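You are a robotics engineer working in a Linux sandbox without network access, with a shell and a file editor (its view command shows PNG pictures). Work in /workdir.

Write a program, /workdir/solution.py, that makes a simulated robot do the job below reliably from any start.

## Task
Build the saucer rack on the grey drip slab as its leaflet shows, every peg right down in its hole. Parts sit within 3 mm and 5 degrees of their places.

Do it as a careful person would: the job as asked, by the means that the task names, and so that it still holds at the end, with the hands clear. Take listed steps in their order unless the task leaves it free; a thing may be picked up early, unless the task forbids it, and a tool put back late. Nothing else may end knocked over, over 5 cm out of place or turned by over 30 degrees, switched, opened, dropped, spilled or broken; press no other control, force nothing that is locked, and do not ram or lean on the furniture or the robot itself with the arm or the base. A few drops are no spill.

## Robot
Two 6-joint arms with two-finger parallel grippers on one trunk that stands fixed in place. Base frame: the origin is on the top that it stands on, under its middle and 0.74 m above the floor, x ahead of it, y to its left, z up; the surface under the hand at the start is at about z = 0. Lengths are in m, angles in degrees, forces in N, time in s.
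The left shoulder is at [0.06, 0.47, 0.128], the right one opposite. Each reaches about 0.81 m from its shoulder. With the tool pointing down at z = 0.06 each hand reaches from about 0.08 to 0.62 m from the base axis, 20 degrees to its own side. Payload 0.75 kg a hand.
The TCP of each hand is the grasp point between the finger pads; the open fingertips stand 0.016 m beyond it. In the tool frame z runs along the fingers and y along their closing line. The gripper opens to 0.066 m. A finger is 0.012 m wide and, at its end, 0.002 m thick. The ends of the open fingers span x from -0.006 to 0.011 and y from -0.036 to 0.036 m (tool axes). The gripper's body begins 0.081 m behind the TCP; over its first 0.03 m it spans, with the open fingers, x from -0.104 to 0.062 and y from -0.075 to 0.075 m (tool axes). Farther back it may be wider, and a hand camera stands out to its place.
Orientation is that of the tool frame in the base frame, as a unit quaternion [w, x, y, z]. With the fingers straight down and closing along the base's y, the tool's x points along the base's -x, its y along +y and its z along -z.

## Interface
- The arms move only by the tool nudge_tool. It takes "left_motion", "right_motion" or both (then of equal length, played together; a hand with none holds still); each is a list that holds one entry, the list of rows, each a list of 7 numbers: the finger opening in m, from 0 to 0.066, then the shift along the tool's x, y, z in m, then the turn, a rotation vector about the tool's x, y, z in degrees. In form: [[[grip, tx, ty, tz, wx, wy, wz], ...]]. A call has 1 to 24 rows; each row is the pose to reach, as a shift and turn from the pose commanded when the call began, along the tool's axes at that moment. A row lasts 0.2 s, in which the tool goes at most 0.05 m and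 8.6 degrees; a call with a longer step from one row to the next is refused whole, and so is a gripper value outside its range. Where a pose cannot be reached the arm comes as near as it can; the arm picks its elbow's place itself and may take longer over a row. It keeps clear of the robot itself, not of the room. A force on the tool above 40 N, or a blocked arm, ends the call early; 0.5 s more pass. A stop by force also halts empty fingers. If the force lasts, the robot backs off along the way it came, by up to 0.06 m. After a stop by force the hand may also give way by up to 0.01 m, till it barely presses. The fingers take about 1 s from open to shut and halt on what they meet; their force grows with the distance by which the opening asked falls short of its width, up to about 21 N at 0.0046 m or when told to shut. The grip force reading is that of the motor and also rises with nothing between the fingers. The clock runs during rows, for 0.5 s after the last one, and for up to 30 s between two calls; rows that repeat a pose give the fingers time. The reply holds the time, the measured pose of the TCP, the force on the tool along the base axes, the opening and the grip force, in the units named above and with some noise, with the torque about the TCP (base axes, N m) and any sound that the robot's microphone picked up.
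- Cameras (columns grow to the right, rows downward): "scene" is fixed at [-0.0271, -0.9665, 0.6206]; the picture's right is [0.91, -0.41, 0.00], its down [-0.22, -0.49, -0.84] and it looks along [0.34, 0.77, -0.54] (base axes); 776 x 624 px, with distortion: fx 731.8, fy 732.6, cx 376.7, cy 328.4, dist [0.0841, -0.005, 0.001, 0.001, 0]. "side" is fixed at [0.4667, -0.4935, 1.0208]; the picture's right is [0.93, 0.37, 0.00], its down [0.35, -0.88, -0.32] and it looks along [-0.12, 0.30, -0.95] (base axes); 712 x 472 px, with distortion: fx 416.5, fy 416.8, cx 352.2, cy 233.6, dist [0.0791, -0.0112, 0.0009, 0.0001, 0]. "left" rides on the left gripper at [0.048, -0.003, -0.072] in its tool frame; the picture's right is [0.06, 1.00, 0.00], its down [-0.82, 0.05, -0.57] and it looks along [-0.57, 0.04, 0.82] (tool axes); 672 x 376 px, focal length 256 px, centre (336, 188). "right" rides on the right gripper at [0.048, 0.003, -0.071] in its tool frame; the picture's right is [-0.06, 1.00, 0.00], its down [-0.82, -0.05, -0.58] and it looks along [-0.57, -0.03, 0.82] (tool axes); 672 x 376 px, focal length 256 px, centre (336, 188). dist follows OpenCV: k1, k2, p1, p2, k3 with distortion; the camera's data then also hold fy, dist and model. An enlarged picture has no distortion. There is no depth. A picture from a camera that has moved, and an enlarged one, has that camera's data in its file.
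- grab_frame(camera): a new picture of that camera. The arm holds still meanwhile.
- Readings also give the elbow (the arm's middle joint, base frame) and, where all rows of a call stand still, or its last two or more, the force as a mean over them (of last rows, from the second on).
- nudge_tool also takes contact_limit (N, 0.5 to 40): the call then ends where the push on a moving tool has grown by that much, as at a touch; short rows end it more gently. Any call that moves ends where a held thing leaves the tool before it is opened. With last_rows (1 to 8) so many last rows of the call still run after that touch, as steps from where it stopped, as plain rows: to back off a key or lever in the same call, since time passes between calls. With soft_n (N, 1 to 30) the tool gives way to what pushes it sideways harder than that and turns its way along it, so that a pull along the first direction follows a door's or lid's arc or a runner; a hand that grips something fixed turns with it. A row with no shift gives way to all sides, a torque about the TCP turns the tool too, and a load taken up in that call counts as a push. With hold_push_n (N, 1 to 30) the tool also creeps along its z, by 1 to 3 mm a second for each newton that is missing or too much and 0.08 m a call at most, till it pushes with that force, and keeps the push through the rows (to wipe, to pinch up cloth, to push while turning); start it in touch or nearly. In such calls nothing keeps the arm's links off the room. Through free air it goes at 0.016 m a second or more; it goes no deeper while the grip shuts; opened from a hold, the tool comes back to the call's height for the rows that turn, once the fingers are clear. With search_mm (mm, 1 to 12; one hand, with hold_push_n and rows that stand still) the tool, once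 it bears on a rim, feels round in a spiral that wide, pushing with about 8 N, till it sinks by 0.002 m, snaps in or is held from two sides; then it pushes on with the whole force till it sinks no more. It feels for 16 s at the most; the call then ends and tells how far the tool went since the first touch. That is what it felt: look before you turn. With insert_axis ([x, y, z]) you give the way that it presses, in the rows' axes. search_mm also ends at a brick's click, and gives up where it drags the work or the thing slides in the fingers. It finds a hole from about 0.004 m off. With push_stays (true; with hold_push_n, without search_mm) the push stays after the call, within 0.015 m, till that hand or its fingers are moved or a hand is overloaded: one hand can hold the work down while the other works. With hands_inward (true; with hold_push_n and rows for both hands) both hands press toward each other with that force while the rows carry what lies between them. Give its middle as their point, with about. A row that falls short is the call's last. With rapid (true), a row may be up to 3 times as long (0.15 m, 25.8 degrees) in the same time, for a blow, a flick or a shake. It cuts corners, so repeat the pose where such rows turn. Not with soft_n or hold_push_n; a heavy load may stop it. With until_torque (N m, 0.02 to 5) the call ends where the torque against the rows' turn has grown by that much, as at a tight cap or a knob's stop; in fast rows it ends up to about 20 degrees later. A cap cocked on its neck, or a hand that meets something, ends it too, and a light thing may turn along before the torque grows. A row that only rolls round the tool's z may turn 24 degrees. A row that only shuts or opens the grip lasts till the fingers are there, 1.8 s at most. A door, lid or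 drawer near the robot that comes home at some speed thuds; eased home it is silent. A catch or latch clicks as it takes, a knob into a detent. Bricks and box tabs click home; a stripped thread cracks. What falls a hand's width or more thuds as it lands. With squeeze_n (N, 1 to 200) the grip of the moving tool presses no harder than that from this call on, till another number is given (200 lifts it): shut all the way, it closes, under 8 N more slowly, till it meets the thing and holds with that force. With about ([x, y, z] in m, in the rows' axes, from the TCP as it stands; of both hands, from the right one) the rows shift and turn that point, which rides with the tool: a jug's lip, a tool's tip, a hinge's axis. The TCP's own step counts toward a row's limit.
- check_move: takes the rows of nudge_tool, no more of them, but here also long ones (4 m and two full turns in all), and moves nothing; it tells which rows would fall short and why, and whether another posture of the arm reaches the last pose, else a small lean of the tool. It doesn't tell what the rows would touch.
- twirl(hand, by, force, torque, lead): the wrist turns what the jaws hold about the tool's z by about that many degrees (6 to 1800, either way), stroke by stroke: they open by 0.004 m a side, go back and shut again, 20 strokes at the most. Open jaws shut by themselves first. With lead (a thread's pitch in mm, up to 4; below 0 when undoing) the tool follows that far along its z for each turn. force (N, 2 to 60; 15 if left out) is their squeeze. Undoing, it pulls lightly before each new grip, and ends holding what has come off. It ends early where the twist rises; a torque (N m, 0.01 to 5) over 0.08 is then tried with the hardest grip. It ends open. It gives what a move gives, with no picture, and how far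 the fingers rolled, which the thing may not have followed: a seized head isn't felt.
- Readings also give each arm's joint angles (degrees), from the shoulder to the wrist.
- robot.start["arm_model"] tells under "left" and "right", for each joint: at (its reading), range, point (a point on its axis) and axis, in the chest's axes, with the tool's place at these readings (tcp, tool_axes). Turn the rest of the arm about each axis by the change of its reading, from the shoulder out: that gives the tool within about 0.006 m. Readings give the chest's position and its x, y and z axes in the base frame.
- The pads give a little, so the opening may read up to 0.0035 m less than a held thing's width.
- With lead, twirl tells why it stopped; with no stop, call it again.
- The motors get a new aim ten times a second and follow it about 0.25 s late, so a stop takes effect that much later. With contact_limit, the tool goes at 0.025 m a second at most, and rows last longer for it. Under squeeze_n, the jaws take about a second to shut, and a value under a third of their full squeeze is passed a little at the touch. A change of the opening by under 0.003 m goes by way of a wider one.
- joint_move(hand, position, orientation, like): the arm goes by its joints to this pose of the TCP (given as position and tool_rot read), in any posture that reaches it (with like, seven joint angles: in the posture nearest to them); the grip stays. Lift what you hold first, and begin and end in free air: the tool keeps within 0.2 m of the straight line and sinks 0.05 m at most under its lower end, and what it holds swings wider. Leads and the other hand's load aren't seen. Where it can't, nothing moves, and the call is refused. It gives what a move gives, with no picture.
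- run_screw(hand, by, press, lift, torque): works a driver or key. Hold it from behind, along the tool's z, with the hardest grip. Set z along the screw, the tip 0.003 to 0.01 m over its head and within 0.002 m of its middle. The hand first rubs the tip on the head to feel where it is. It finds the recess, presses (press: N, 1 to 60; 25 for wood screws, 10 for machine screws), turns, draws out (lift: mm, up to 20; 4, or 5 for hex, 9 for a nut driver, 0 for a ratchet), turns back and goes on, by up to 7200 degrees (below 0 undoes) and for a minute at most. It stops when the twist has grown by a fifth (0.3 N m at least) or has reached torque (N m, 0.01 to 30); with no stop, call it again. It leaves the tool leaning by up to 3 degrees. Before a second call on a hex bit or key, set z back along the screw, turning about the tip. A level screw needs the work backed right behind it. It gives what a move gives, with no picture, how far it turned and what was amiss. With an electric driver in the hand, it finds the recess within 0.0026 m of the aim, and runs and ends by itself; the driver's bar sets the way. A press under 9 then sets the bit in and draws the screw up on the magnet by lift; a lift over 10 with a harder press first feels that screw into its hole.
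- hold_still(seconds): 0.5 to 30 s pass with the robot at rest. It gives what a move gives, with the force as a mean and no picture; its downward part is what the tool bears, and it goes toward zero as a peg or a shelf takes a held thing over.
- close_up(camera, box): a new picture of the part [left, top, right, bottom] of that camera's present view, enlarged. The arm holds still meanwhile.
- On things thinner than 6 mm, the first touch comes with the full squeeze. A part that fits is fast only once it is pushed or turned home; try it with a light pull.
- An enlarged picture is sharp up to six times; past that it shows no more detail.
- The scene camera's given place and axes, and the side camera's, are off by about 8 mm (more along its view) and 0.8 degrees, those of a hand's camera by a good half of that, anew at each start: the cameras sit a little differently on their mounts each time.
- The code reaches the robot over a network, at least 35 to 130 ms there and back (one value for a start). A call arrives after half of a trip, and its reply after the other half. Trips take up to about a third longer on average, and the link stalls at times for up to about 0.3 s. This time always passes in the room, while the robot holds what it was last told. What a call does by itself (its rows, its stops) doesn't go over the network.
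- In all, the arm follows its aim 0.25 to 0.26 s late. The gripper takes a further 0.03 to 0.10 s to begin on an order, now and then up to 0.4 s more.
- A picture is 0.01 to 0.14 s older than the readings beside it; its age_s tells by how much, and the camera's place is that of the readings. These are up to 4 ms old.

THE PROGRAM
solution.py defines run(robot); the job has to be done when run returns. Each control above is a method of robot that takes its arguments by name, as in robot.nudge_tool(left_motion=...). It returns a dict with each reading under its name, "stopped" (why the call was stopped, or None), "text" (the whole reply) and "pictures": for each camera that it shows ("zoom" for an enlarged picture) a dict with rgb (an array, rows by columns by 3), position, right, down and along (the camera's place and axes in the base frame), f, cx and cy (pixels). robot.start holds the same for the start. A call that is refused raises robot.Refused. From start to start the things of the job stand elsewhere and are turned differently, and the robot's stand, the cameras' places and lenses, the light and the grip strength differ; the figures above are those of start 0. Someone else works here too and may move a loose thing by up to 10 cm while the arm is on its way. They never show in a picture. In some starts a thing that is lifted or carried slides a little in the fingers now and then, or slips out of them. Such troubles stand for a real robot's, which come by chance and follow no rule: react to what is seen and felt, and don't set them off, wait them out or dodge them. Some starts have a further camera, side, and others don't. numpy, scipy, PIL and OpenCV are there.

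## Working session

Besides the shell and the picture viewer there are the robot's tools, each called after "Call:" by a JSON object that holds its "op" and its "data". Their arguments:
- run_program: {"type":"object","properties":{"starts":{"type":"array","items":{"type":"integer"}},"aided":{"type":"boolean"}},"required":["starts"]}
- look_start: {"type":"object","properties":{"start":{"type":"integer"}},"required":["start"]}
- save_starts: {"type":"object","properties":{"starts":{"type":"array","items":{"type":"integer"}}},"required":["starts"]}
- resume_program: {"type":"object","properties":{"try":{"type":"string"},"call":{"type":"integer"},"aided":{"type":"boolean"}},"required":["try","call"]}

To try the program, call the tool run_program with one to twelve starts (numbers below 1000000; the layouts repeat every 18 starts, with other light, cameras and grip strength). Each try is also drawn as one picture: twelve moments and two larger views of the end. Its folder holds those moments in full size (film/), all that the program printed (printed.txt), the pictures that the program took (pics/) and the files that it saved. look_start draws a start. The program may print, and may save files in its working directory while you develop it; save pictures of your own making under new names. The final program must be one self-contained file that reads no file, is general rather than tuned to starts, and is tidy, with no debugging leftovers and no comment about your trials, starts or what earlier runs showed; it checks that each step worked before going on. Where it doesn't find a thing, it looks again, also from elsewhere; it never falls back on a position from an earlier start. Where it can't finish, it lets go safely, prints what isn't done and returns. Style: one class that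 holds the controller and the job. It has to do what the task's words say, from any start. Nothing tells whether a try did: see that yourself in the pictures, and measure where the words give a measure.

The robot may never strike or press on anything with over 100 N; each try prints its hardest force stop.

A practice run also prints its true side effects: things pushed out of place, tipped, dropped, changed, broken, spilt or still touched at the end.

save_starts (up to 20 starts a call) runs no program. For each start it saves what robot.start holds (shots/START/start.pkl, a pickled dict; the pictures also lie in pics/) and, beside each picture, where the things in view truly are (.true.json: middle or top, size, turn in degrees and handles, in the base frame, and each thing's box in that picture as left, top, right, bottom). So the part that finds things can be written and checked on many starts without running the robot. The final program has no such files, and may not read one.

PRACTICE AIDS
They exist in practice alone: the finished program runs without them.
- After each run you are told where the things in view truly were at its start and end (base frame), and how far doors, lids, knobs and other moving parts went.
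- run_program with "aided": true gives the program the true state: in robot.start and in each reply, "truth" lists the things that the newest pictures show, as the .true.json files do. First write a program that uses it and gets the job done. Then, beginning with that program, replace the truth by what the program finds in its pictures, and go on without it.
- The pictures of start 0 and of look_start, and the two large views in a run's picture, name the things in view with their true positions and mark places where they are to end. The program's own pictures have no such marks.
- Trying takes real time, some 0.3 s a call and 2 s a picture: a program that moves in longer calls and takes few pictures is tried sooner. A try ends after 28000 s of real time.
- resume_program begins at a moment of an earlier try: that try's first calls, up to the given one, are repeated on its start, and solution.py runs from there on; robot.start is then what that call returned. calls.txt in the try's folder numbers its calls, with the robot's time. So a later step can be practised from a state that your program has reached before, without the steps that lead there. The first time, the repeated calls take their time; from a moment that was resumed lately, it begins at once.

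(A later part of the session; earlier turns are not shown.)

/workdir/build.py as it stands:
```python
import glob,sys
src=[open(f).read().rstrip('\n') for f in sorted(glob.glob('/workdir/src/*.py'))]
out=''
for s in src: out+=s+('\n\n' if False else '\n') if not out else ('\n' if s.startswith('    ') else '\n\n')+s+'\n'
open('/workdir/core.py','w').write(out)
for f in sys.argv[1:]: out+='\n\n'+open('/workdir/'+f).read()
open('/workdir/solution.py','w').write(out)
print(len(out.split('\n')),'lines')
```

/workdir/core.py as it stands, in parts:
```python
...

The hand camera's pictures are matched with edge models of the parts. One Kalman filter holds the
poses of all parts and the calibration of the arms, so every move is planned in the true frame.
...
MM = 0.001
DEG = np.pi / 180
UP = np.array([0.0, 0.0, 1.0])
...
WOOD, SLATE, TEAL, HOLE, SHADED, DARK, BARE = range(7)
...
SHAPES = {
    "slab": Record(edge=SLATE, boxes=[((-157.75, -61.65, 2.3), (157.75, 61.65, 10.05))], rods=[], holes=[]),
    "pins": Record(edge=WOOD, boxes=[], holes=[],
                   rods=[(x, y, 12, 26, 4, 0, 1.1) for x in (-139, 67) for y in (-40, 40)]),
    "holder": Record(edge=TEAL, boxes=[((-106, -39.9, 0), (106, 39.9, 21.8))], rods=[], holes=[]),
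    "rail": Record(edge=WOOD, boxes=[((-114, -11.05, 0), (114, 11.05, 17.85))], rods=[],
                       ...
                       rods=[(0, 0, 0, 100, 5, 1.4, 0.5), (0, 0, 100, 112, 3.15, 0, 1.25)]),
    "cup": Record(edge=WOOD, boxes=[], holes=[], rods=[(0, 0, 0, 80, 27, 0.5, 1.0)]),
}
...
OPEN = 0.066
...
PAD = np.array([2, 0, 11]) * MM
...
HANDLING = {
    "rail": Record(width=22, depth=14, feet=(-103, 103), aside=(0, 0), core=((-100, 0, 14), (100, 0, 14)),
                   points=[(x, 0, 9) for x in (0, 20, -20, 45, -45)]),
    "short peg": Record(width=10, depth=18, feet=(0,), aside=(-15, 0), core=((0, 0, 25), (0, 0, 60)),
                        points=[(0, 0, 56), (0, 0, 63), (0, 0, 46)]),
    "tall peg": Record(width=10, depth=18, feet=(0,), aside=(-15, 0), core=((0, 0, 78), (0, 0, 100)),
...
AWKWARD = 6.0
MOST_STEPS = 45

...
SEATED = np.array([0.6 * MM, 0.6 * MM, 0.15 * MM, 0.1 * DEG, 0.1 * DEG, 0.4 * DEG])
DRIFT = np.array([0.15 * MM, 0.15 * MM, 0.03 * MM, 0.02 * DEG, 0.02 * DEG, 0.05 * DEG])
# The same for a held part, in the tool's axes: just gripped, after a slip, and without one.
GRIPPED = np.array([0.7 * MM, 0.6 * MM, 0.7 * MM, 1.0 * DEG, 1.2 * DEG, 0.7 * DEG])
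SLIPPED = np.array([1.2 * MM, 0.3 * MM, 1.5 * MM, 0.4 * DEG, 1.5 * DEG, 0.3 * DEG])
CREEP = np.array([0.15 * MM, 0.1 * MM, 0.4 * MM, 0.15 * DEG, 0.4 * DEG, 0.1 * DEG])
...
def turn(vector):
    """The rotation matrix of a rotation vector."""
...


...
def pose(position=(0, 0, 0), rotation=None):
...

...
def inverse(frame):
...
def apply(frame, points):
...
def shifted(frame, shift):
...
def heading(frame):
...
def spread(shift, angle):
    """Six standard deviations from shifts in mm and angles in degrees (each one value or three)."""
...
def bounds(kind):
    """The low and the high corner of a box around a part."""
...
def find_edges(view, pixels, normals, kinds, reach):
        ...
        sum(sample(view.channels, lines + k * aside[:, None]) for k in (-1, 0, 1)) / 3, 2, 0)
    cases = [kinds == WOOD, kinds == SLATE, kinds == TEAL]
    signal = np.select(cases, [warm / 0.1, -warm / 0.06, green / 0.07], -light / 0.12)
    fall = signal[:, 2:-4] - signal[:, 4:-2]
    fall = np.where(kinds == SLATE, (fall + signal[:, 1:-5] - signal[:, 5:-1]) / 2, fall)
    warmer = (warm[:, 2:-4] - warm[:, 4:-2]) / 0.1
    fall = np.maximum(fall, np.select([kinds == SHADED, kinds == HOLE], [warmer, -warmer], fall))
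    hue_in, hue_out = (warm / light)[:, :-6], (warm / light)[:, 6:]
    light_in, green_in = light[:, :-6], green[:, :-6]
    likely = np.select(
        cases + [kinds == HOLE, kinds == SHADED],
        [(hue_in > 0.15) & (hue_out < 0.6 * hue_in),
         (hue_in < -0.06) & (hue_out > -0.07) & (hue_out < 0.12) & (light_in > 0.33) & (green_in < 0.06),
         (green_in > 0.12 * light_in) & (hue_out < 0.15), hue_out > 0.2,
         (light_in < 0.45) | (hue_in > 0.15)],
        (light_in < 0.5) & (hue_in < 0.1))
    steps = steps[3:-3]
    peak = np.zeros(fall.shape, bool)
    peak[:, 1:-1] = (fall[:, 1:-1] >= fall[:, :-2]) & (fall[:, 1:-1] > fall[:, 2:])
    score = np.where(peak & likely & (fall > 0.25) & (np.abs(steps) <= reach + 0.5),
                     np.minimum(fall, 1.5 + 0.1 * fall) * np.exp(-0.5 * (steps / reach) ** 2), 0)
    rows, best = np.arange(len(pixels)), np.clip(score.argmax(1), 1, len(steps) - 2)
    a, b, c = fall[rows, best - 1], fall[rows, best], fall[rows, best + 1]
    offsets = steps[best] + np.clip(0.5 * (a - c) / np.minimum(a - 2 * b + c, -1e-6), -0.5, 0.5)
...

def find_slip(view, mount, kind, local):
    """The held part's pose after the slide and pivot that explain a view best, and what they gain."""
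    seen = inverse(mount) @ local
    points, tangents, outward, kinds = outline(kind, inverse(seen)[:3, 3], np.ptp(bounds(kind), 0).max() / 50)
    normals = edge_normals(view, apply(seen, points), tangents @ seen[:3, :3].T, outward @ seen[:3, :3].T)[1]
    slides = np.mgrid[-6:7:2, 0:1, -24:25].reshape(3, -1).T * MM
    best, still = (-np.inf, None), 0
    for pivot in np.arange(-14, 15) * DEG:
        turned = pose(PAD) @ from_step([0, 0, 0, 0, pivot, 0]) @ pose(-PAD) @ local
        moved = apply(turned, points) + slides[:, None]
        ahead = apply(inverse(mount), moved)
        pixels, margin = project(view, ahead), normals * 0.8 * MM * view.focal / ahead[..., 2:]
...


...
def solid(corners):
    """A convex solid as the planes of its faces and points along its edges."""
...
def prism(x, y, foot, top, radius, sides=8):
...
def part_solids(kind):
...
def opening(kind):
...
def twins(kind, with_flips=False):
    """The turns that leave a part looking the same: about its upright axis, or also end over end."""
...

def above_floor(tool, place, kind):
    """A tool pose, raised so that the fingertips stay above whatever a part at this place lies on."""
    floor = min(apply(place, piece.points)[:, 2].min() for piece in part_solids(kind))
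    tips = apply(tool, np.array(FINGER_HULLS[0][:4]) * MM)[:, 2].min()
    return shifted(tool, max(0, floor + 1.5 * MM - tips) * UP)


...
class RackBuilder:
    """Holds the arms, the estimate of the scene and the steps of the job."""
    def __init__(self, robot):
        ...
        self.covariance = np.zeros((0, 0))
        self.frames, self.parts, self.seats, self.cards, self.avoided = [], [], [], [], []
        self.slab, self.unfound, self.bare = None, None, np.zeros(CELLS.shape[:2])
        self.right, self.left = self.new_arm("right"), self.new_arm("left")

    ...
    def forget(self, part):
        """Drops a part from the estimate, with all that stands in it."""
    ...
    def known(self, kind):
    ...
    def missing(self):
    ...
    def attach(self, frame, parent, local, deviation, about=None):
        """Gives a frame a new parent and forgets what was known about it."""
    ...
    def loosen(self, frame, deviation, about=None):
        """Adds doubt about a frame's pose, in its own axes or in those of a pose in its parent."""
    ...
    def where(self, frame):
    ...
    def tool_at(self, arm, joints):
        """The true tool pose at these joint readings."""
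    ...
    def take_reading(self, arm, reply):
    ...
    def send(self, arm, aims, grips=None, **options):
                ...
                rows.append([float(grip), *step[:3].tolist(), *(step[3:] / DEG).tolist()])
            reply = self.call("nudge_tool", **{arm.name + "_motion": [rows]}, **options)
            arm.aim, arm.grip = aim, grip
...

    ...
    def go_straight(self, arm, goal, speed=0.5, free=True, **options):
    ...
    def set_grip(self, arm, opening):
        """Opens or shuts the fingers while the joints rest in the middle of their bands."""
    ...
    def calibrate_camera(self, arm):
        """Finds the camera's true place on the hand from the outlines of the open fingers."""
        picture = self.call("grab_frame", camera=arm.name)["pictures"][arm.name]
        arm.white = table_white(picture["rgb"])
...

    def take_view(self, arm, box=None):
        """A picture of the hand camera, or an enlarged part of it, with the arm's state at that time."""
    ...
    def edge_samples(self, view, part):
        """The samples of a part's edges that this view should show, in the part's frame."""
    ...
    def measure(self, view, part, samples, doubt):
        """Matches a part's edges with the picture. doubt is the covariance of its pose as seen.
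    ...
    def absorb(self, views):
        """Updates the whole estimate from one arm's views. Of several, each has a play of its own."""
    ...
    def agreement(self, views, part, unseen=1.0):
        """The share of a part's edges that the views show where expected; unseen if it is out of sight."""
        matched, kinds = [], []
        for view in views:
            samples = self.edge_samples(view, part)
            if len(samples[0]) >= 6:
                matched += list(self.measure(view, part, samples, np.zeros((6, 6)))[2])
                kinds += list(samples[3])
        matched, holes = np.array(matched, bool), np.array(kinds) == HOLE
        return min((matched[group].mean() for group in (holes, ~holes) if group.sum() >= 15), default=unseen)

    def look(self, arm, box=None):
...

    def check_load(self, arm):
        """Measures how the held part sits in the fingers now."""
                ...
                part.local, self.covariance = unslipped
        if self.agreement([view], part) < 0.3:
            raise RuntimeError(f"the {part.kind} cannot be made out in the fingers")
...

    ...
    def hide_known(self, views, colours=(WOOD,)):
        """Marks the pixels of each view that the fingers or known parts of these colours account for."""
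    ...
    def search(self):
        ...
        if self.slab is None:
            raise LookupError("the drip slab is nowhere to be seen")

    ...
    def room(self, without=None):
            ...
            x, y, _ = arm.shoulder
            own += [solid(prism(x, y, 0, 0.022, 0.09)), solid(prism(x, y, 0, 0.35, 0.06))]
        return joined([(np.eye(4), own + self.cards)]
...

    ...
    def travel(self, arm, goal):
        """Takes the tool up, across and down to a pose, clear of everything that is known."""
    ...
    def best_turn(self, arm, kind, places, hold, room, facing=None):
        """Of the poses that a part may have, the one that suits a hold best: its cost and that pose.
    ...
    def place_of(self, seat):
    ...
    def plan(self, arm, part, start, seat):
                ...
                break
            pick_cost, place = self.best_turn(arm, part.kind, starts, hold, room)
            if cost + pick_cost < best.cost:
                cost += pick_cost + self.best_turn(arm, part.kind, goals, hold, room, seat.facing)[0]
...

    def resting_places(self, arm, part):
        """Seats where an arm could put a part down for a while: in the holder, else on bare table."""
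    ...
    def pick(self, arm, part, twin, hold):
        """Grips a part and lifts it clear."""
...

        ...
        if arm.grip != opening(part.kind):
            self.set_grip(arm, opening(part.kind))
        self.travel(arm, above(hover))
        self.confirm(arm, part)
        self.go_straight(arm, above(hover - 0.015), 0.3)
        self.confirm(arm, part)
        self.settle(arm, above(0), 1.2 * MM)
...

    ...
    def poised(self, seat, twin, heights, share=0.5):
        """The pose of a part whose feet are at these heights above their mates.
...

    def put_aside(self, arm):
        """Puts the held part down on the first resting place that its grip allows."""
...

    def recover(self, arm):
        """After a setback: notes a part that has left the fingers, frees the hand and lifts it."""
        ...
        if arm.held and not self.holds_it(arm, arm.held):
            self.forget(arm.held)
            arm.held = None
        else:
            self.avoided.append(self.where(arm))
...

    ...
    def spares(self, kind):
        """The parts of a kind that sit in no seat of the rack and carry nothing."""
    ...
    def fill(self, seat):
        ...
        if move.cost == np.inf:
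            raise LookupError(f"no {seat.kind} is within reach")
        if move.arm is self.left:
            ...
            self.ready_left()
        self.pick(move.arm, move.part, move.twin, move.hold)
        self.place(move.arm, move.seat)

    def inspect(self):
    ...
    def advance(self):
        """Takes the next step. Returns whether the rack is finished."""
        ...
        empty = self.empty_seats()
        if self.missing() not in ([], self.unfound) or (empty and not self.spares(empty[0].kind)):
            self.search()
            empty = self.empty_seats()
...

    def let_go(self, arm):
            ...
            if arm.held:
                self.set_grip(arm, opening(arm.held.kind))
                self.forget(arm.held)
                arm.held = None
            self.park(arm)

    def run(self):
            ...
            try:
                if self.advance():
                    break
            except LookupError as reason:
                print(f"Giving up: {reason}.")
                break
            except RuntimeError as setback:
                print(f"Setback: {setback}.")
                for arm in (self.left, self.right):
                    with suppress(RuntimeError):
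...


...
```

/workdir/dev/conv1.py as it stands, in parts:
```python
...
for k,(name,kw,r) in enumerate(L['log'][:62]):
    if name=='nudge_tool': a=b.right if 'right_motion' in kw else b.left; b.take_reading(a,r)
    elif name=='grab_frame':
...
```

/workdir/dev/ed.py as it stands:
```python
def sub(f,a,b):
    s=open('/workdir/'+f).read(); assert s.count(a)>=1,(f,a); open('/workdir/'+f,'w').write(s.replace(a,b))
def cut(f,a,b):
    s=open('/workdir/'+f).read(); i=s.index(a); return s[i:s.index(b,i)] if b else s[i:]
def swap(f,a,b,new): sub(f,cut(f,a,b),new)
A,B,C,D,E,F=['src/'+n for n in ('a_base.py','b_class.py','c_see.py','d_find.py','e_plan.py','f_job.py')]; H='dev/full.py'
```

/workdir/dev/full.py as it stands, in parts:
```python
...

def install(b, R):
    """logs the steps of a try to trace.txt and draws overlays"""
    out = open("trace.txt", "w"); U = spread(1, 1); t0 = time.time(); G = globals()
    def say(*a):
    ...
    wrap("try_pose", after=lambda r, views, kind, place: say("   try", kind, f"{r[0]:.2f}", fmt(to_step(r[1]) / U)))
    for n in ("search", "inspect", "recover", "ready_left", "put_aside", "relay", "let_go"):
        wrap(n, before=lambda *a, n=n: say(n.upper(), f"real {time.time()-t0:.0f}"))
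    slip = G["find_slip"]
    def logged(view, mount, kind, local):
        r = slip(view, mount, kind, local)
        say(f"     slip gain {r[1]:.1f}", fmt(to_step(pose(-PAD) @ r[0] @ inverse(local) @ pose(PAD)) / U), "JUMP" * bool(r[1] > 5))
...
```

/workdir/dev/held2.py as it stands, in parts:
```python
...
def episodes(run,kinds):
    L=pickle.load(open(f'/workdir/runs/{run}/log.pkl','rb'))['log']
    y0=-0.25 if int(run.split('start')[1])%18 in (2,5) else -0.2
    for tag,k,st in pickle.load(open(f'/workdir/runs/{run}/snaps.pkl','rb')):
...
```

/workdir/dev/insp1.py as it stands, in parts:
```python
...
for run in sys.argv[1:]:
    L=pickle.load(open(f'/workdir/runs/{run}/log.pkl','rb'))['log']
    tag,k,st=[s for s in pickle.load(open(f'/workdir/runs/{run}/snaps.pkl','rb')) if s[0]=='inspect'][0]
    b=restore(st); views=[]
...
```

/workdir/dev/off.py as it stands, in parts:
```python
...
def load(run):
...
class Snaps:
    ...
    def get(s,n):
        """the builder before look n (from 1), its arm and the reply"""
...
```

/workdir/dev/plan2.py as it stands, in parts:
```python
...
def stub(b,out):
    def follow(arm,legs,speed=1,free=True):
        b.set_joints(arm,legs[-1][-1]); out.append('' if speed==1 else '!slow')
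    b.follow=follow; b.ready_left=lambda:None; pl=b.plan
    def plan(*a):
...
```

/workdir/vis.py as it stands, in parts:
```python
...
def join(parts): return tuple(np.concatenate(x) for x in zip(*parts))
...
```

```bash
cd /workdir/dev && cat /tmp/r6*.txt; cat > e1.py <<'E'
from ed import *
sub(A,'''    light_in, green_in = light[:, :-6], green[:, :-6]
''','''    light_in, light_out, green_in = light[:, :-6], light[:, 6:], green[:, :-6]
''')
sub(A,'''(hue_out < 0.15), hue_out > 0.2,
''','''(hue_out < 0.15),
         (hue_out > 0.2) | ((hue_out > 0.05) & (light_out < 0.4)),
''')
sub(A,'''# The same for a held part, in the tool's axes: just gripped, after a slip, and without one.
''','''# The same for a held part, in the tool's axes: just gripped, bent by a load, after a slip, and else.
''')
sub(A,'''SLIPPED = np''','''BENT = np.array([0.7 * MM, 0.7 * MM, 0.7 * MM, 2.0 * DEG, 2.0 * DEG, 0.7 * DEG])
SLIPPED = np''')
sub(A,"def find_slip(view, mount, kind, local):","def find_slip(view, mount, kind, local, most_pivot):")
sub(A,"np.arange(-14, 15) * DEG:","np.arange(-most_pivot, most_pivot + 1) * DEG:")
swap(C,"    def check_load(self, arm):","        if self.agreement([view], part) < 0.3:",'''    def refit(self, view, local, deviation):
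        """Fits the held part anew from a pose, and keeps the result if it agrees better with the view."""
        part = view.arm.held
        agreed, before = self.agreement([view], part), (part.local, self.covariance.copy())
        part.local = local
        self.loosen(part, deviation, pose(PAD))
        self.absorb([view])
        if self.agreement([view], part) < agreed + 0.05:
            part.local, self.covariance = before

    def check_load(self, arm):
        """Measures how the held part sits in the fingers now."""
        part = arm.held
        self.loosen(part, CREEP, pose(PAD))
        view = self.look(arm)
        if self.agreement([view], part) < 0.7:
            self.refit(view, part.local, BENT)
        sunk = self.where(part)[2, 3] < bounds("holder")[1][2] + 2 * MM
        self.hide_known([view], (WOOD, TEAL) if sunk else (WOOD,))
        for most_pivot in (14, 60):
            local, gain = find_slip(view, arm.camera.local, part.kind, part.local, most_pivot)
            if gain > 5:
                self.refit(view, local, SLIPPED)
            if self.agreement([view], part) > 0.5:
                break
''')
sub(C,"                kinds += list(samples[3])\n        matched, holes = np.array(matched, bool), np.array(kinds) == HOLE\n",
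 "                holes += list((samples[3] == HOLE) & (part is not view.arm.held))\n        matched, holes = np.array(matched, bool), np.array(holes, bool)\n")
sub(C,"        matched, kinds = [], []\n","        matched, holes = [], []\n")
sub(E,"[solid(prism(x, y, 0, 0.022, 0.09)), solid(prism(x, y, 0, 0.35, 0.06))]","[solid(prism(x, y, 0, 0.35, 0.088, 16))]")
sub(H,"def logged(view, mount, kind, local):\n        r = slip(view, mount, kind, local)","def logged(view, mount, kind, local, most):\n        r = slip(view, mount, kind, local, most)")
E
python3 e1.py && cd .. && python3 build.py dev/rec.py dev/full.py && cd dev && ls ../runs/011_start6[23]/snaps.pkl
```

```text
The short peg has not gone in; trying again.
The short peg has not gone in; trying again.
The tall peg has not gone in; trying again.
The tall peg has not gone in; trying again.
The tall peg has not gone in; trying again.
The tall peg has not gone in; trying again.
The cup has not gone in; trying again.
The rack is built.
011_start62 561 561 32
Setback: the right arm was stopped: stopped in row 8 (right hand): the held thing left the tool; the commanded pose is now the measured one.
The short peg has not gone in; trying again.
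Setback: the right arm was stopped: out of reach.
Setback: the right arm was stopped: out of reach.
Setback: the bar cannot be made out in the fingers.
Setback: the bar cannot be made out in the fingers.
Setback: the bar cannot be made out in the fingers.
Setback: the bar cannot be made out in the fingers.
Setback: the bar cannot be made out in the fingers.
Setback: the right arm was stopped: stopped in row 10 (right hand): the held thing left the tool; the commanded pose is now the measured one.
Setback: the bar cannot be made out in the fingers.
Setback: the bar cannot be made out in the fingers.
Setback: the bar cannot be made out in the fingers.
Setback: the bar cannot be made out in the fingers.
Setback: the bar cannot be made out in the fingers.
Setback: the bar cannot be made out in the fingers.
Setback: the bar cannot be made out in the fingers.
Setback: the bar cannot be made out in the fingers.
Setback: the bar cannot be made out in the fingers.
Setback: the bar cannot be made out in the fingers.
Setback: the bar cannot be made out in the fingers.
Setback: the bar cannot be made out in the fingers.
Setback: the bar cannot be made out in the fingers.
Setback: the bar cannot be made out in the fingers.
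Setback: the bar cannot be made out in the fingers.
Setback: the bar cannot be made out in the fingers.
Setback: the bar cannot be made out in the fingers.
Setback: the bar cannot be made out in the fingers.
Setback: the bar cannot be made out in the fingers.
Setback: the bar cannot be made out in the fingers.
Setback: the bar cannot be made out in the fingers.
Setback: the bar cannot be made out in the fingers.
Setback: the bar cannot be made out in the fingers.
Not in place: bar, cup.
011_start63 1252 1252 84
1856 lines
../runs/011_start62/snaps.pkl
../runs/011_start63/snaps.pkl
```

```bash
cd /workdir/dev && sed -i "s/    y0=-0.25/    y0=-0.25/" held2.py && (OMP_NUM_THREADS=1 timeout 550 python3 held2.py "tall peg" 011_start62 > /tmp/h62.txt 2>&1 &) ; OMP_NUM_THREADS=1 timeout 550 python3 held2.py "tall peg,bar" 011_start63 2>&1 | cut -c1-420 | head -14; sleep 20; cut -c1-900 /tmp/h62.txt
```

```text
011_start63 tall peg c311 0.8 -0.3 0.3 t0.6/1 | c314 0.4 0.0 -0.1 t0.5/0 | c321 -0.0 0.4 0.4 t0.3/0 | c324 -0.5 -0.2 -0.2 t0.7/1
011_start63 tall peg c343 0.6 0.5 0.1 t1.2/1 | c346 -0.1 0.3 0.1 t0.9/1 | c353 -0.0 0.3 -0.1 t0.6/1 | c356 -0.1 0.2 -0.4 t0.6/1
011_start63 tall peg c372 0.4 -0.0 -0.0 t0.6/1 | c375 -0.1 0.7 0.1 t0.2/1 | c382 -0.4 0.2 0.2 t0.2/0 | c385 -0.0 0.0 -0.3 t0.9/1
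011_start63 tall peg c401 0.3 0.1 0.1 t0.6/1 | c404 -0.1 0.3 0.5 t0.6/1 | c411 0.2 0.7 0.5 t4.4/4 | c414 0.3 -0.4 4.0 t2.7/3
011_start63 bar c442 -0.0 0.2 0.1 t19.9/20 | c444 0.4 -0.2 -0.5 t1.6/2 | c453 -0.4 -0.0 0.1 t0.5/1 | c455 -0.5 -0.4 -0.5 t0.4/0
011_start63 bar c472 -0.2 -0.0 0.6 t0.5/0 | c477 -0.2 0.1 0.4 t0.1/0 | c482 -0.4 -0.4 0.8 t0.2/1 | c488 -0.5 -0.2 0.3 t0.1/0 | c490 0.2 -0.3 1.1 t0.4/0 | c499 -0.4 0.3 0.7 t0.6/0
011_start63 bar c514 -0.2 -0.7 0.6 t0.9/1 | c519 -0.2 -0.1 0.2 t0.5/0 | c521 0.1 -0.4 1.3 t0.0/0 | c530 0.1 -0.0 0.8 t0.7/0
011_start63 bar 
Traceback (most recent call last):
  File "/workdir/dev/held2.py", line 44, in <module>
    res.setdefault(kind,[]).append(rows[2])
                                   ~~~~^^^
IndexError: index 2 is out of bounds for axis 0 with size 1
011_start62 tall peg c300 0.2 -0.3 -0.2 t1.0/1 | c303 -0.1 -0.3 -0.2 t0.4/0 | c310 0.3 -0.0 0.3 t0.3/0 | c313 0.4 0.5 -0.2 t0.8/1
011_start62 tall peg c329 0.7 0.4 -1.0 t0.8/1 | c332 -0.2 0.2 -0.6 t0.8/1 | c339 -0.1 0.5 -0.1 t1.6/3 | c342 0.1 0.3 -0.7 t1.3/3
011_start62 tall peg c360 0.6 -0.0 0.1 t1.0/1 | c363 -0.1 -0.1 -0.5 t0.3/0 | c370 0.5 -0.2 -0.1 t2.5/3 | c373 -0.0 -0.1 -0.4 t1.3/2 | c376 0.6 0.2 -0.1 t0.3/0 | c379 -0.1 0.2 -0.4 t0.2/0 | c386 0.0 0.5 -0.2 t0.3/0 | c389 -0.1 0.4 -0.0 t0.5/1 | c392 0.5 0.2 -0.5 t0.1/0 | c395 -0.5 1.2 0.6 t0.3/0 | c400 -0.2 0.2 0.2 t0.3/1 | c403 0.2 0.3 0.0 t0.1/0
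011_start62 tall peg c420 0.3 0.1 0.1 t0.8/1 | c423 0.4 -0.7 -0.2 t0.6/0 | c430 -0.2 -0.5 0.1 t2.4/3 | c433 -0.1 -0.6 -0.3 t1.7/2 | c436 0.8 0.1 0.2 t4.5/5 | c439 0.1 -0.5 0.1 t0.4/0 | c445 -0.4 0.2 0.1 t0.5/3 | c448 0.3 0.2 0.1 t2.5/3 | c451 -0.2 -0.3 -0.0 t0.1/0 | c454 0.2 -0.4 0.3 t0.2/0 | c459 0.7 -0.3 0.1 t0.2/0 | c462 -0.5 0.2 0.2 t0.4/0
tall peg [-0.01 -0.22 -0.37  0.52  0.25] [0.21 0.35 0.16 0.19 0.43]
```

```bash
cd /workdir/dev && cat insp1.py det2.py; cat > t1.py <<'E'
from off import *
import core
def restore(st):
    b=RackBuilder.__new__(RackBuilder); vars(b).update(pickle.loads(st)); return b
for run in ['010_start38','010_start41','010_start46','010_start51','011_start62','011_start63']:
    L=pickle.load(open(f'/workdir/runs/{run}/log.pkl','rb'))['log']
    S=pickle.load(open(f'/workdir/runs/{run}/snaps.pkl','rb'))
    tag,k,st=[s for s in S if s[0]=='pick'][0]
    b=restore(st); arm=b.right; views=[]
    for n,kw,r in L[:k]:
        if n=='nudge_tool' and 'right_motion' in kw: b.take_reading(arm,r)
        if n=='grab_frame':
            r=dict(r); r['pictures']={c:{**p,'rgb':cv2.imdecode(p['rgb'],1)} for c,p in r['pictures'].items()}
            b.robot=Record(grab_frame=lambda **kw:r,Refused=KeyboardInterrupt); views.append(b.take_view(arm))
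    cup=b.known('cup')[0]; out=[]
    for rad in (22.5,23,23.5,24,24.5,25):
        SHAPES['cup'].holes=[(0,80,rad)]; per=[]
        for v in views[1:]:
            s=b.edge_samples(v,cup); h=s[3]==HOLE
            if h.sum()>8: per.append(b.measure(v,cup,s,np.zeros((6,6)))[2][h].mean())
        out.append(f'{rad}: {np.mean(per):.2f} min {np.min(per):.2f}')
    print(run,len(per),' | '.join(out))
E
OMP_NUM_THREADS=1 python3 t1.py
```

```text
from held2 import *
for run in sys.argv[1:]:
    L=pickle.load(open(f'/workdir/runs/{run}/log.pkl','rb'))['log']
    tag,k,st=[s for s in pickle.load(open(f'/workdir/runs/{run}/snaps.pkl','rb')) if s[0]=='inspect'][0]
    b=restore(st); views=[]
    while len(views)<3:
        n,kw,r=L[k]; k+=1
        if n=='nudge_tool': b.take_reading(b.right,r)
        if n=='grab_frame':
            r['pictures']['right']['rgb']=cv2.imdecode(r['pictures']['right']['rgb'],1)
            b.robot=Record(grab_frame=lambda **kw:r,Refused=KeyboardInterrupt); views.append(b.take_view(b.right))
    b.set_grip=lambda *a:0; b.view_from=lambda *a:views; b.inspect()
    print(run,[s.kind for s in b.empty_seats()],b.missing())
    for s in b.seats:
        p=min(b.known(s.kind),key=lambda p:apart(b.where(p),b.place_of(s))[0]); o=inverse(b.place_of(s))@b.where(p)
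        print('  ',s.kind,o[:3,3]/MM,round(lean_of(o)/DEG,1),round(b.agreement(views,p,-1),2),end=';')
    print()
"""recognise() on a recorded survey"""
from off import *
run=sys.argv[1]; n=int(run.split('start')[1]); L=load(run)
b=RackBuilder(Record(start=L['start'],Refused=KeyError)); a=b.right; views=[]; pics=[]; t=time.time()
for name,kw,r in L['log']:
    if name=='nudge_tool': b.take_reading(a,r)
    elif name=='grab_frame' and kw['camera']=='right':
        b.robot.grab_frame=lambda **k:r
        if a.camera is None: b.calibrate_camera(a); continue
        views.append(b.take_view(a)); pics.append(r['pictures']['right']['rgb'])
        if len(views)==11: break
b.recognise(views); print('time',time.time()-t,'missing',b.missing(),'cards',len(b.cards))
tr=truth(n)
for p in b.parts:
    W=b.where(p); t=min(tr,key=lambda t:np.linalg.norm(W[:2,3]-t['centre'][:2])); print(p.kind,W[:3,3]*1e3,round(heading(W)/DEG,1),round(b.agreement(views,p),2),'|',t['name'],(W[:2,3]-t['centre'][:2])*1e3,t['yaw'])
ims=[overlay(b,v,p,1) for v,p in zip(views,pics)]
ims.append(cv2.cvtColor(cv2.resize(np.uint8(b.bare[::-1,::-1]*255),(672,376)),cv2.COLOR_GRAY2BGR))
cv2.imwrite('/tmp/m.png',np.vstack([np.hstack(ims[3*k:3*k+3]) for k in range(4)]))
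010_start38 4 22.5: 0.60 min 0.38 | 23: 0.70 min 0.38 | 23.5: 0.75 min 0.38 | 24: 0.73 min 0.42 | 24.5: 0.66 min 0.38 | 25: 0.51 min 0.38
010_start41 3 22.5: 0.68 min 0.62 | 23: 0.74 min 0.62 | 23.5: 0.80 min 0.58 | 24: 0.73 min 0.67 | 24.5: 0.63 min 0.50 | 25: 0.47 min 0.46
010_start46 3 22.5: 0.50 min 0.29 | 23: 0.70 min 0.38 | 23.5: 0.74 min 0.38 | 24: 0.72 min 0.46 | 24.5: 0.68 min 0.38 | 25: 0.51 min 0.38
010_start51 3 22.5: 0.60 min 0.42 | 23: 0.67 min 0.38 | 23.5: 0.65 min 0.42 | 24: 0.67 min 0.38 | 24.5: 0.65 min 0.46 | 25: 0.47 min 0.42
011_start62 5 22.5: 0.42 min 0.09 | 23: 0.57 min 0.33 | 23.5: 0.59 min 0.42 | 24: 0.61 min 0.42 | 24.5: 0.59 min 0.38 | 25: 0.53 min 0.42
011_start63 6 22.5: 0.43 min 0.00 | 23: 0.62 min 0.17 | 23.5: 0.68 min 0.33 | 24: 0.67 min 0.42 | 24.5: 0.57 min 0.46 | 25: 0.46 min 0.42
```

```bash
cd /workdir/dev && OMP_NUM_THREADS=1 python3 held2.py cup 010_start38 010_start41 010_start46 010_start51 011_start62 | cut -c1-300; cat > e1.py <<'E'
from ed import *
sub(A,'''"cup": Record(edge=WOOD, boxes=[], holes=[], rods''','''"cup": Record(edge=WOOD, boxes=[], holes=[(0, 80, 23.8)], rods''')
sub(A,"MOST_STEPS = 45","# How many steps the job may take in all, and how many of them may fail in a row.\nMOST_STEPS, MOST_SETBACKS = 60, 9")
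sub(C,'''        return min((matched[group].mean() for group in (holes, ~holes) if group.sum() >= 15), default=unseen)''',
'''        groups = [(~holes, 1.0), (holes, 1.5)]
        return min((scale * matched[group].mean() for group, scale in groups if group.sum() >= 15), default=unseen)''')
sub(C,'''        """The share of a part's edges that the views show where expected; unseen if it is out of sight."""''',
'''        """The share of a part's edges that the views show where expected; unseen if it is out of sight.

        The holes of a part that is not in the hand's shadow must show too, though they are fainter.
        """''')
sub(B,"        self.frames, self.parts, self.seats, self.cards, self.avoided = [], [], [], [], []\n",
"        self.frames, self.parts, self.seats, self.cards = [], [], [], []\n        self.setbacks, self.avoided, self.tried = 0, [], []\n")
sub(D,'raise LookupError("the drip slab','raise RuntimeError("the drip slab')
sub(E,'''            pick_cost, place = self.best_turn(arm, part.kind, starts, hold, room)
''','''            cost += 0.5 * sum(hold is other for other in self.tried)
            pick_cost, place = self.best_turn(arm, part.kind, starts, hold, room)
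''')
swap(F,"    def put_aside(self, arm):","    def recover(self, arm):",'''    def rests_in_reach(self, arm, tilt):
        """The resting places that the grip on the held part allows, each with the part's tilted pose."""
        part, room = arm.held, self.room(arm.held)
        for seat in self.resting_places(arm, part):
            places = [self.place_of(seat) @ twin @ tilt for twin in twins(part.kind)]
            place = self.best_turn(arm, part.kind, places, inverse(part.local), room)[1]
            if place is not None:
                yield seat, place

    def lay_down(self, arm):
        """Lowers the held part onto bare table just as it hangs, and leaves it to be found again."""
        part, now = arm.held, self.where(arm.held)
        tilt = pose(rotation=turn(-heading(now) * UP) @ now[:3, :3])
        rests = self.rests_in_reach(arm, shifted(tilt, -lowest_point(tilt, part.kind) * UP))
        place = next((place for seat, place in rests if seat.parent is None), None)
        if place is None:
            raise RuntimeError(f"there is nowhere to put the {part.kind} down")
        tool = above_floor(place @ inverse(part.local), place, part.kind)
        self.travel(arm, shifted(tool, 0.03 * UP))
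        self.go_straight(arm, tool, 0.2, free=False)
        self.release(arm)
        self.forget(part)
        self.go_straight(arm, shifted(self.where(arm), 0.045 * UP), 0.4)

    def put_aside(self, arm):
        """Puts the held part down properly in a resting place, or failing that just as it hangs."""
        for seat, _ in islice(self.rests_in_reach(arm, np.eye(4)), 0, 5, 4):
            with suppress(RuntimeError):
                return self.place(arm, seat)
            self.recover(arm)
            if not arm.held:
                return None
        return self.lay_down(arm)

    def release(self, arm):
        self.set_grip(arm, opening(arm.held.kind))
        arm.held = None

''')
sub(F,'''        self.set_grip(arm, opening(part.kind))
        local = inverse(self.where(seat.parent)) @ self.poised(seat, twin, 0)
        self.attach(part, seat.parent, local, SEATED if seat.depth else spread(1.5, 1.5))
        arm.held = None
''','''        self.release(arm)
        local = inverse(self.where(seat.parent)) @ self.poised(seat, twin, 0)
        self.attach(part, seat.parent, local, SEATED if seat.depth else spread(1.5, 1.5))
''')
sub(F,'raise LookupError(f"no {seat.kind}','raise RuntimeError(f"no {seat.kind}')
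sub(F,'''        self.pick(move.arm, move.part, move.twin, move.hold)
        self.place(move.arm, move.seat)
''','''        self.tried.append(move.hold)
        self.pick(move.arm, move.part, move.twin, move.hold)
        self.place(move.arm, move.seat)
        self.setbacks, self.tried = 0, []
''')
sub(F,'''        if self.missing() not in ([], self.unfound) or (empty and not self.spares(empty[0].kind)):
''','''        lacking = self.missing() not in ([], self.unfound) or (empty and not self.spares(empty[0].kind))
        if lacking or self.slab is None or self.setbacks % 3 == 2:
''')
sub(F,'''                self.set_grip(arm, opening(arm.held.kind))
                self.forget(arm.held)
                arm.held = None
''','''                self.forget(arm.held)
                self.release(arm)
''')
sub(F,'''                if self.advance():
                    break
            except LookupError as reason:
                print(f"Giving up: {reason}.")
                break
            except RuntimeError as setback:
                print(f"Setback: {setback}.")
''','''                if self.setbacks >= MOST_SETBACKS or self.advance():
                    break
            except RuntimeError as setback:
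                print(f"Setback: {setback}.")
                self.setbacks += 1
''')
sub(A,'''def above_floor(tool, place, kind):
    """A tool pose, raised so that the fingertips stay above whatever a part at this place lies on."""
    floor = min(apply(place, piece.points)[:, 2].min() for piece in part_solids(kind))
''','''def lowest_point(place, kind):
    return min(apply(place, piece.points)[:, 2].min() for piece in part_solids(kind))


def above_floor(tool, place, kind):
    """A tool pose, raised so that the fingertips stay above whatever a part at this place lies on."""
''')
sub(A,"max(0, floor + 1.5 * MM - tips)","max(0, lowest_point(place, kind) + 1.5 * MM - tips)")
sub(H,'"put_aside", "relay"','"put_aside", "lay_down", "relay"')
sub(H,"install(b, R)\n    try","install(b, R); globals().get('extra', lambda *a: 0)(b, R)\n    try")
E
python3 e1.py && cat > drop.py <<'E'
def extra(b, R):
    """lets a few parts go in mid-carry, to exercise the recovery"""
    rng = np.random.default_rng(int(1e4 * np.abs(R.start["right_position"]).sum()))
    plan = {"short peg": rng.integers(6), "tall peg": rng.integers(4)}
    plan.update([[("rail", rng.integers(2)), ("bar", rng.integers(2)), ("cup", 0)][rng.integers(3)]])
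    b.say("DROPS", plan); seen = {}; armed = [0]
    place, send = b.place, b.send
    def placing(arm, seat):
        if seat.parent is b.slab:
            seen[seat.kind] = seen.get(seat.kind, -1) + 1
            armed[0] = plan.get(seat.kind) == seen[seat.kind]
        return place(arm, seat)
    def sending(arm, aims, grips=None, **k):
        if armed[0] and len(aims) > 5:
            armed[0] = 0; i = int(len(aims) * rng.uniform(0.15, 0.8)); aims = aims[:i + 2] + [aims[i + 1]] * 8
            grips = [0.0] * i + [min(HANDLING[arm.held.kind].width * MM + 0.008, OPEN)] * 4 + [0.0] * 6
            b.say("LETTING GO", arm.held.kind, b.tool_at(arm, aims[i])[:3, 3])
        return send(arm, aims, grips, **k)
    b.place, b.send = placing, sending
E
cd .. && python3 build.py dev/rec.py dev/drop.py dev/full.py && cd dev &&  OMP_NUM_THREADS=1 python3 held2.py cup 010_start38 010_start41 010_start46 010_start51 011_start62 | cut -c1-300
```

```text
010_start38 cup c438 -0.1 0.2 0.4 t0.6/1 | c440 -0.3 0.4 0.3 t0.4/0 | c446 -0.6 0.5 0.1 t0.3/0 | c448 -0.1 -0.3 0.6 t0.2/0
010_start41 cup c432 -0.5 0.3 -0.1 t0.8/1 | c434 -0.4 0.7 0.1 t0.6/1 | c437 -0.1 0.5 -0.1 t0.3/0 | c439 -0.2 0.6 0.5 t0.1/0
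010_start46 cup c526 -0.1 -0.7 0.5 t0.5/0 | c528 -0.3 -0.7 -0.1 t0.6/0 | c534 -0.1 0.3 1.0 t0.5/0 | c536 -0.6 0.1 0.6 t0.3/0
010_start51 cup c560 0.3 -0.0 0.6 t0.6/1 | c562 0.2 -0.2 0.3 t0.4/0 | c566 -0.5 0.2 0.9 t0.4/0 | c568 -0.1 -0.2 0.7 t0.4/1 | c570 -0.5 0.2 0.7 t0.2/0 | c572 -0.5 -0.1 0.1 t0.3/0 | c575 -0.7 0.4 0.9 t0.2/0 | c577 -0.0 -0.0 0.6 t0.2/0
011_start62 cup c530 -0.4 0.2 -0.0 t1.1/1 | c532 0.2 -0.0 0.2 t0.4/0 | c535 -0.1 -0.5 0.6 t0.1/0 | c537 -0.2 0.4 0.5 t0.1/0 | c539 -0.1 -0.3 0.5 t0.0/0 | c541 -0.3 -0.6 0.0 t0.2/0 | c546 -0.4 0.5 0.2 t0.2/0 | c548 -0.6 0.5 0.5 t0.1/0
cup [-0.12  0.04  0.18  0.48  0.2 ] [0.25 0.47 0.15 0.09 0.4 ]
1915 lines
010_start38 cup c438 -0.1 0.2 0.4 t0.5/1 | c440 -0.3 0.4 0.4 t0.3/0 | c446 -0.6 0.5 0.1 t0.4/0 | c448 -0.1 -0.4 0.6 t0.2/0
010_start41 cup c432 -0.5 0.3 -0.1 t0.8/1 | c434 -0.4 0.7 0.2 t0.6/1 | c437 -0.1 0.5 -0.0 t0.3/0 | c439 -0.2 0.6 0.5 t0.1/0
010_start46 cup c526 -0.1 -0.7 0.5 t0.5/0 | c528 -0.3 -0.7 -0.0 t0.5/0 | c534 -0.1 0.3 1.1 t0.5/0 | c536 -0.6 0.1 0.7 t0.4/0
010_start51 cup c560 0.3 -0.0 0.7 t0.5/1 | c562 0.2 -0.2 0.3 t0.4/0 | c566 -0.5 0.2 0.9 t0.4/0 | c568 -0.1 -0.2 0.7 t0.4/1 | c570 -0.5 0.2 0.7 t0.2/0 | c572 -0.5 -0.1 0.1 t0.4/0 | c575 -0.7 0.4 0.9 t0.2/0 | c577 -0.0 -0.1 0.6 t0.1/0
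011_start62 cup c530 -0.4 0.2 0.0 t1.1/1 | c532 0.2 -0.0 0.3 t0.4/0 | c535 -0.1 -0.5 0.6 t0.1/0 | c537 -0.3 0.4 0.6 t0.1/0 | c539 -0.1 -0.3 0.5 t0.0/0 | c541 -0.3 -0.6 0.0 t0.2/0 | c546 -0.4 0.5 0.2 t0.2/0 | c548 -0.6 0.4 0.6 t0.1/0
cup [-0.12  0.04  0.21  0.45  0.2 ] [0.24 0.47 0.15 0.09 0.4 ]
```

```bash
cd /workdir/dev && sed -i 's/def follow(arm,legs,speed=1,free=True):/def follow(arm,legs,speed=1,free=True,**k):/' plan2.py && (OMP_NUM_THREADS=1 timeout 560 python3 plan2.py 0 1 2 3 4 5 6 7 8 > /tmp/p1.txt 2>&1 &) ; OMP_NUM_THREADS=1 timeout 560 python3 plan2.py 9 10 11 12 13 14 15 16 17 > /tmp/p2.txt 2>&1; sleep 15; cat /tmp/p1.txt /tmp/p2.txt | sed -E 's/ [st][0-3]\.[0-9]\/p[-0-9]+\/\[[0-9,]+\]//g' | cut -c1-260
```

```text
0 4s [] r0.7/p0/[0,9] r0.7/p0/[0,9] b0.2/p0/[0,8] b0.3/p0/[0,8] c0.1/p0/[0,62] 
1 4s [] r0.7/p0/[0,9] r0.7/p0/[0,9] b0.2/p0/[0,8] b0.2/p0/[0,8] c0.1/p0/[0,62] 
Traceback (most recent call last):
  File "/workdir/core.py", line 859, in call
    return getattr(self.robot, control)(**arguments)
           ~~~~~~~^^^^^^^^^^^^^^^^^^^^^
AttributeError: 'types.SimpleNamespace' object has no attribute 'joint_move'

During handling of the above exception, another exception occurred:

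Traceback (most recent call last):
  File "/workdir/dev/plan2.py", line 46, in <module>
    try: b.park(b.left); b.fill(e[0])
         ~~~~~~^^^^^^^^
  File "/workdir/core.py", line 1677, in park
    self.unfold(arm, rest)
    ~~~~~~~~~~~^^^^^^^^^^^
  File "/workdir/core.py", line 941, in unfold
    self.take_reading(arm, self.call("joint_move", hand=arm.name, position=tool[:3, 3].tolist(),
                           ~~~~~~~~~^^^^^^^^^^^^^^^^^^^^^^^^^^^^^^^^^^^^^^^^^^^^^^^^^^^^^^^^^^^^
  File "/workdir/core.py", line 860, in call
    except self.robot.Refused as refusal:
           ^^^^^^^^^^^^^^^^^^
AttributeError: 'types.SimpleNamespace' object has no attribute 'Refused'
Traceback (most recent call last):
  File "/workdir/core.py", line 859, in call
    return getattr(self.robot, control)(**arguments)
           ~~~~~~~^^^^^^^^^^^^^^^^^^^^^
AttributeError: 'types.SimpleNamespace' object has no attribute 'joint_move'

During handling of the above exception, another exception occurred:

Traceback (most recent call last):
  File "/workdir/dev/plan2.py", line 46, in <module>
    try: b.park(b.left); b.fill(e[0])
         ~~~~~~^^^^^^^^
  File "/workdir/core.py", line 1677, in park
    self.unfold(arm, rest)
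    ~~~~~~~~~~~^^^^^^^^^^^
  File "/workdir/core.py", line 941, in unfold
    self.take_reading(arm, self.call("joint_move", hand=arm.name, position=tool[:3, 3].tolist(),
                           ~~~~~~~~~^^^^^^^^^^^^^^^^^^^^^^^^^^^^^^^^^^^^^^^^^^^^^^^^^^^^^^^^^^^^
  File "/workdir/core.py", line 860, in call
    except self.robot.Refused as refusal:
           ^^^^^^^^^^^^^^^^^^
AttributeError: 'types.SimpleNamespace' object has no attribute 'Refused'
```

```bash
cd /workdir/dev && sed -i 's/    b.follow=follow; b.ready_left/    b.unfold=lambda arm,goal: b.set_joints(arm,b.joints_for(arm,goal)); b.follow=follow; b.ready_left/' plan2.py && (OMP_NUM_THREADS=1 timeout 560 python3 plan2.py 0 1 2 3 4 5 6 7 8 > /tmp/p1.txt 2>&1 &) ; OMP_NUM_THREADS=1 timeout 560 python3 plan2.py 9 10 11 12 13 14 15 16 17 > /tmp/p2.txt 2>&1; sleep 15; cat /tmp/p1.txt /tmp/p2.txt | sed -E 's/ [st][0-3]\.[0-9]\/p[-0-9]+\/\[[0-9,]+\]//g' | cut -c1-260
```

```text
0 3s [] r0.7/p0/[0,9] r0.7/p0/[0,9] b0.2/p0/[0,8] b0.3/p0/[0,8] c0.1/p0/[0,62] 
1 4s [] r0.7/p0/[0,9] r0.7/p0/[0,9] b0.2/p0/[0,8] b0.2/p0/[0,8] c0.1/p0/[0,62] 
2 3s [] r0.7/p0/[0,9] r0.7/p0/[0,9] b0.3/p0/[0,8] b0.3/p0/[0,8] c0.1/p0/[0,62] 
3 3s [] r0.7/p0/[0,9] r0.6/p0/[0,9] b0.2/p0/[0,8] b0.2/p0/[0,8] c0.1/p0/[0,62] 
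4 4s [] r0.6/p0/[0,9] r0.6/p0/[0,9] b0.2/p0/[0,8] b0.3/p0/[0,8] c0.1/p0/[0,62] 
5 3s [] r0.6/p0/[0,9] r0.6/p0/[0,9] b0.2/p0/[0,8] b0.3/p0/[0,8] c0.1/p0/[0,62] 
6 4s [] r0.7/p0/[0,9] r0.7/p0/[0,9] b0.6/p0/[15,8] b1.0/p-18/[15,8] c0.1/p0/[0,62] 
7 4s [] r0.6/p0/[0,9] r0.7/p0/[0,9] b0.2/p0/[0,8] b0.4/p0/[0,8] c0.1/p0/[0,62] 
8 3s [] r0.7/p0/[0,9] r0.7/p0/[0,9] b0.2/p0/[0,8] b0.2/p0/[0,8] c0.1/p0/[0,62] 
9 3s [] r0.7/p0/[0,9] r0.7/p0/[0,9] b0.6/p0/[15,8] b1.3/p-25/[15,8] c0.1/p0/[0,62] 
10 5s [] r0.6/p0/[0,9] r0.7/p0/[0,9] LEFT:s0.4/p0/[0,63] ->rest[0.25 0.05] b0.2/p0/[0,8] b0.2/p0/[0,8] c0.1/p0/[0,62] 
11 3s [] r0.7/p0/[0,9] r0.7/p0/[0,9] b0.3/p0/[0,8] b0.3/p0/[0,8] c0.1/p0/[0,62] 
12 5s [] r0.7/p0/[0,9] r0.7/p0/[0,9] LEFT:s0.6/p0/[0,63] ->rest[0.31 0.04] b0.3/p0/[0,8] b0.5/p0/[0,8] c0.1/p0/[0,62] 
13 6s [] r0.7/p0/[0,9] r0.7/p0/[0,9] LEFT:s0.7/p10/[0,56] ->rest[0.3 0.1] b0.2/p0/[0,8] b0.3/p0/[0,8] c0.1/p0/[0,62] 
14 3s [] r0.7/p0/[0,9] r0.7/p0/[0,9] b0.2/p0/[0,8] b0.2/p0/[0,8] c0.1/p0/[0,62] 
15 5s [] r0.7/p0/[0,9] LEFT:r1.4/p32/[0,9] ->rest[ 0.45 -0.07] r0.6/p0/[0,9] b0.2/p0/[0,8] b0.4/p0/[0,8] c0.1/p0/[0,62] 
16 3s [] r0.7/p0/[0,9] r0.7/p0/[0,9] b0.2/p0/[0,8] b0.2/p0/[0,8] c0.1/p0/[0,62] 
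17 4s [] r0.9/p0/[0,9] r0.7/p0/[0,9] b0.2/p0/[0,8] b0.2/p0/[0,8] c0.1/p0/[0,62] 
```

```bash
cd /workdir && cp core.py dev/core012.py
```

```text
(no output)
```

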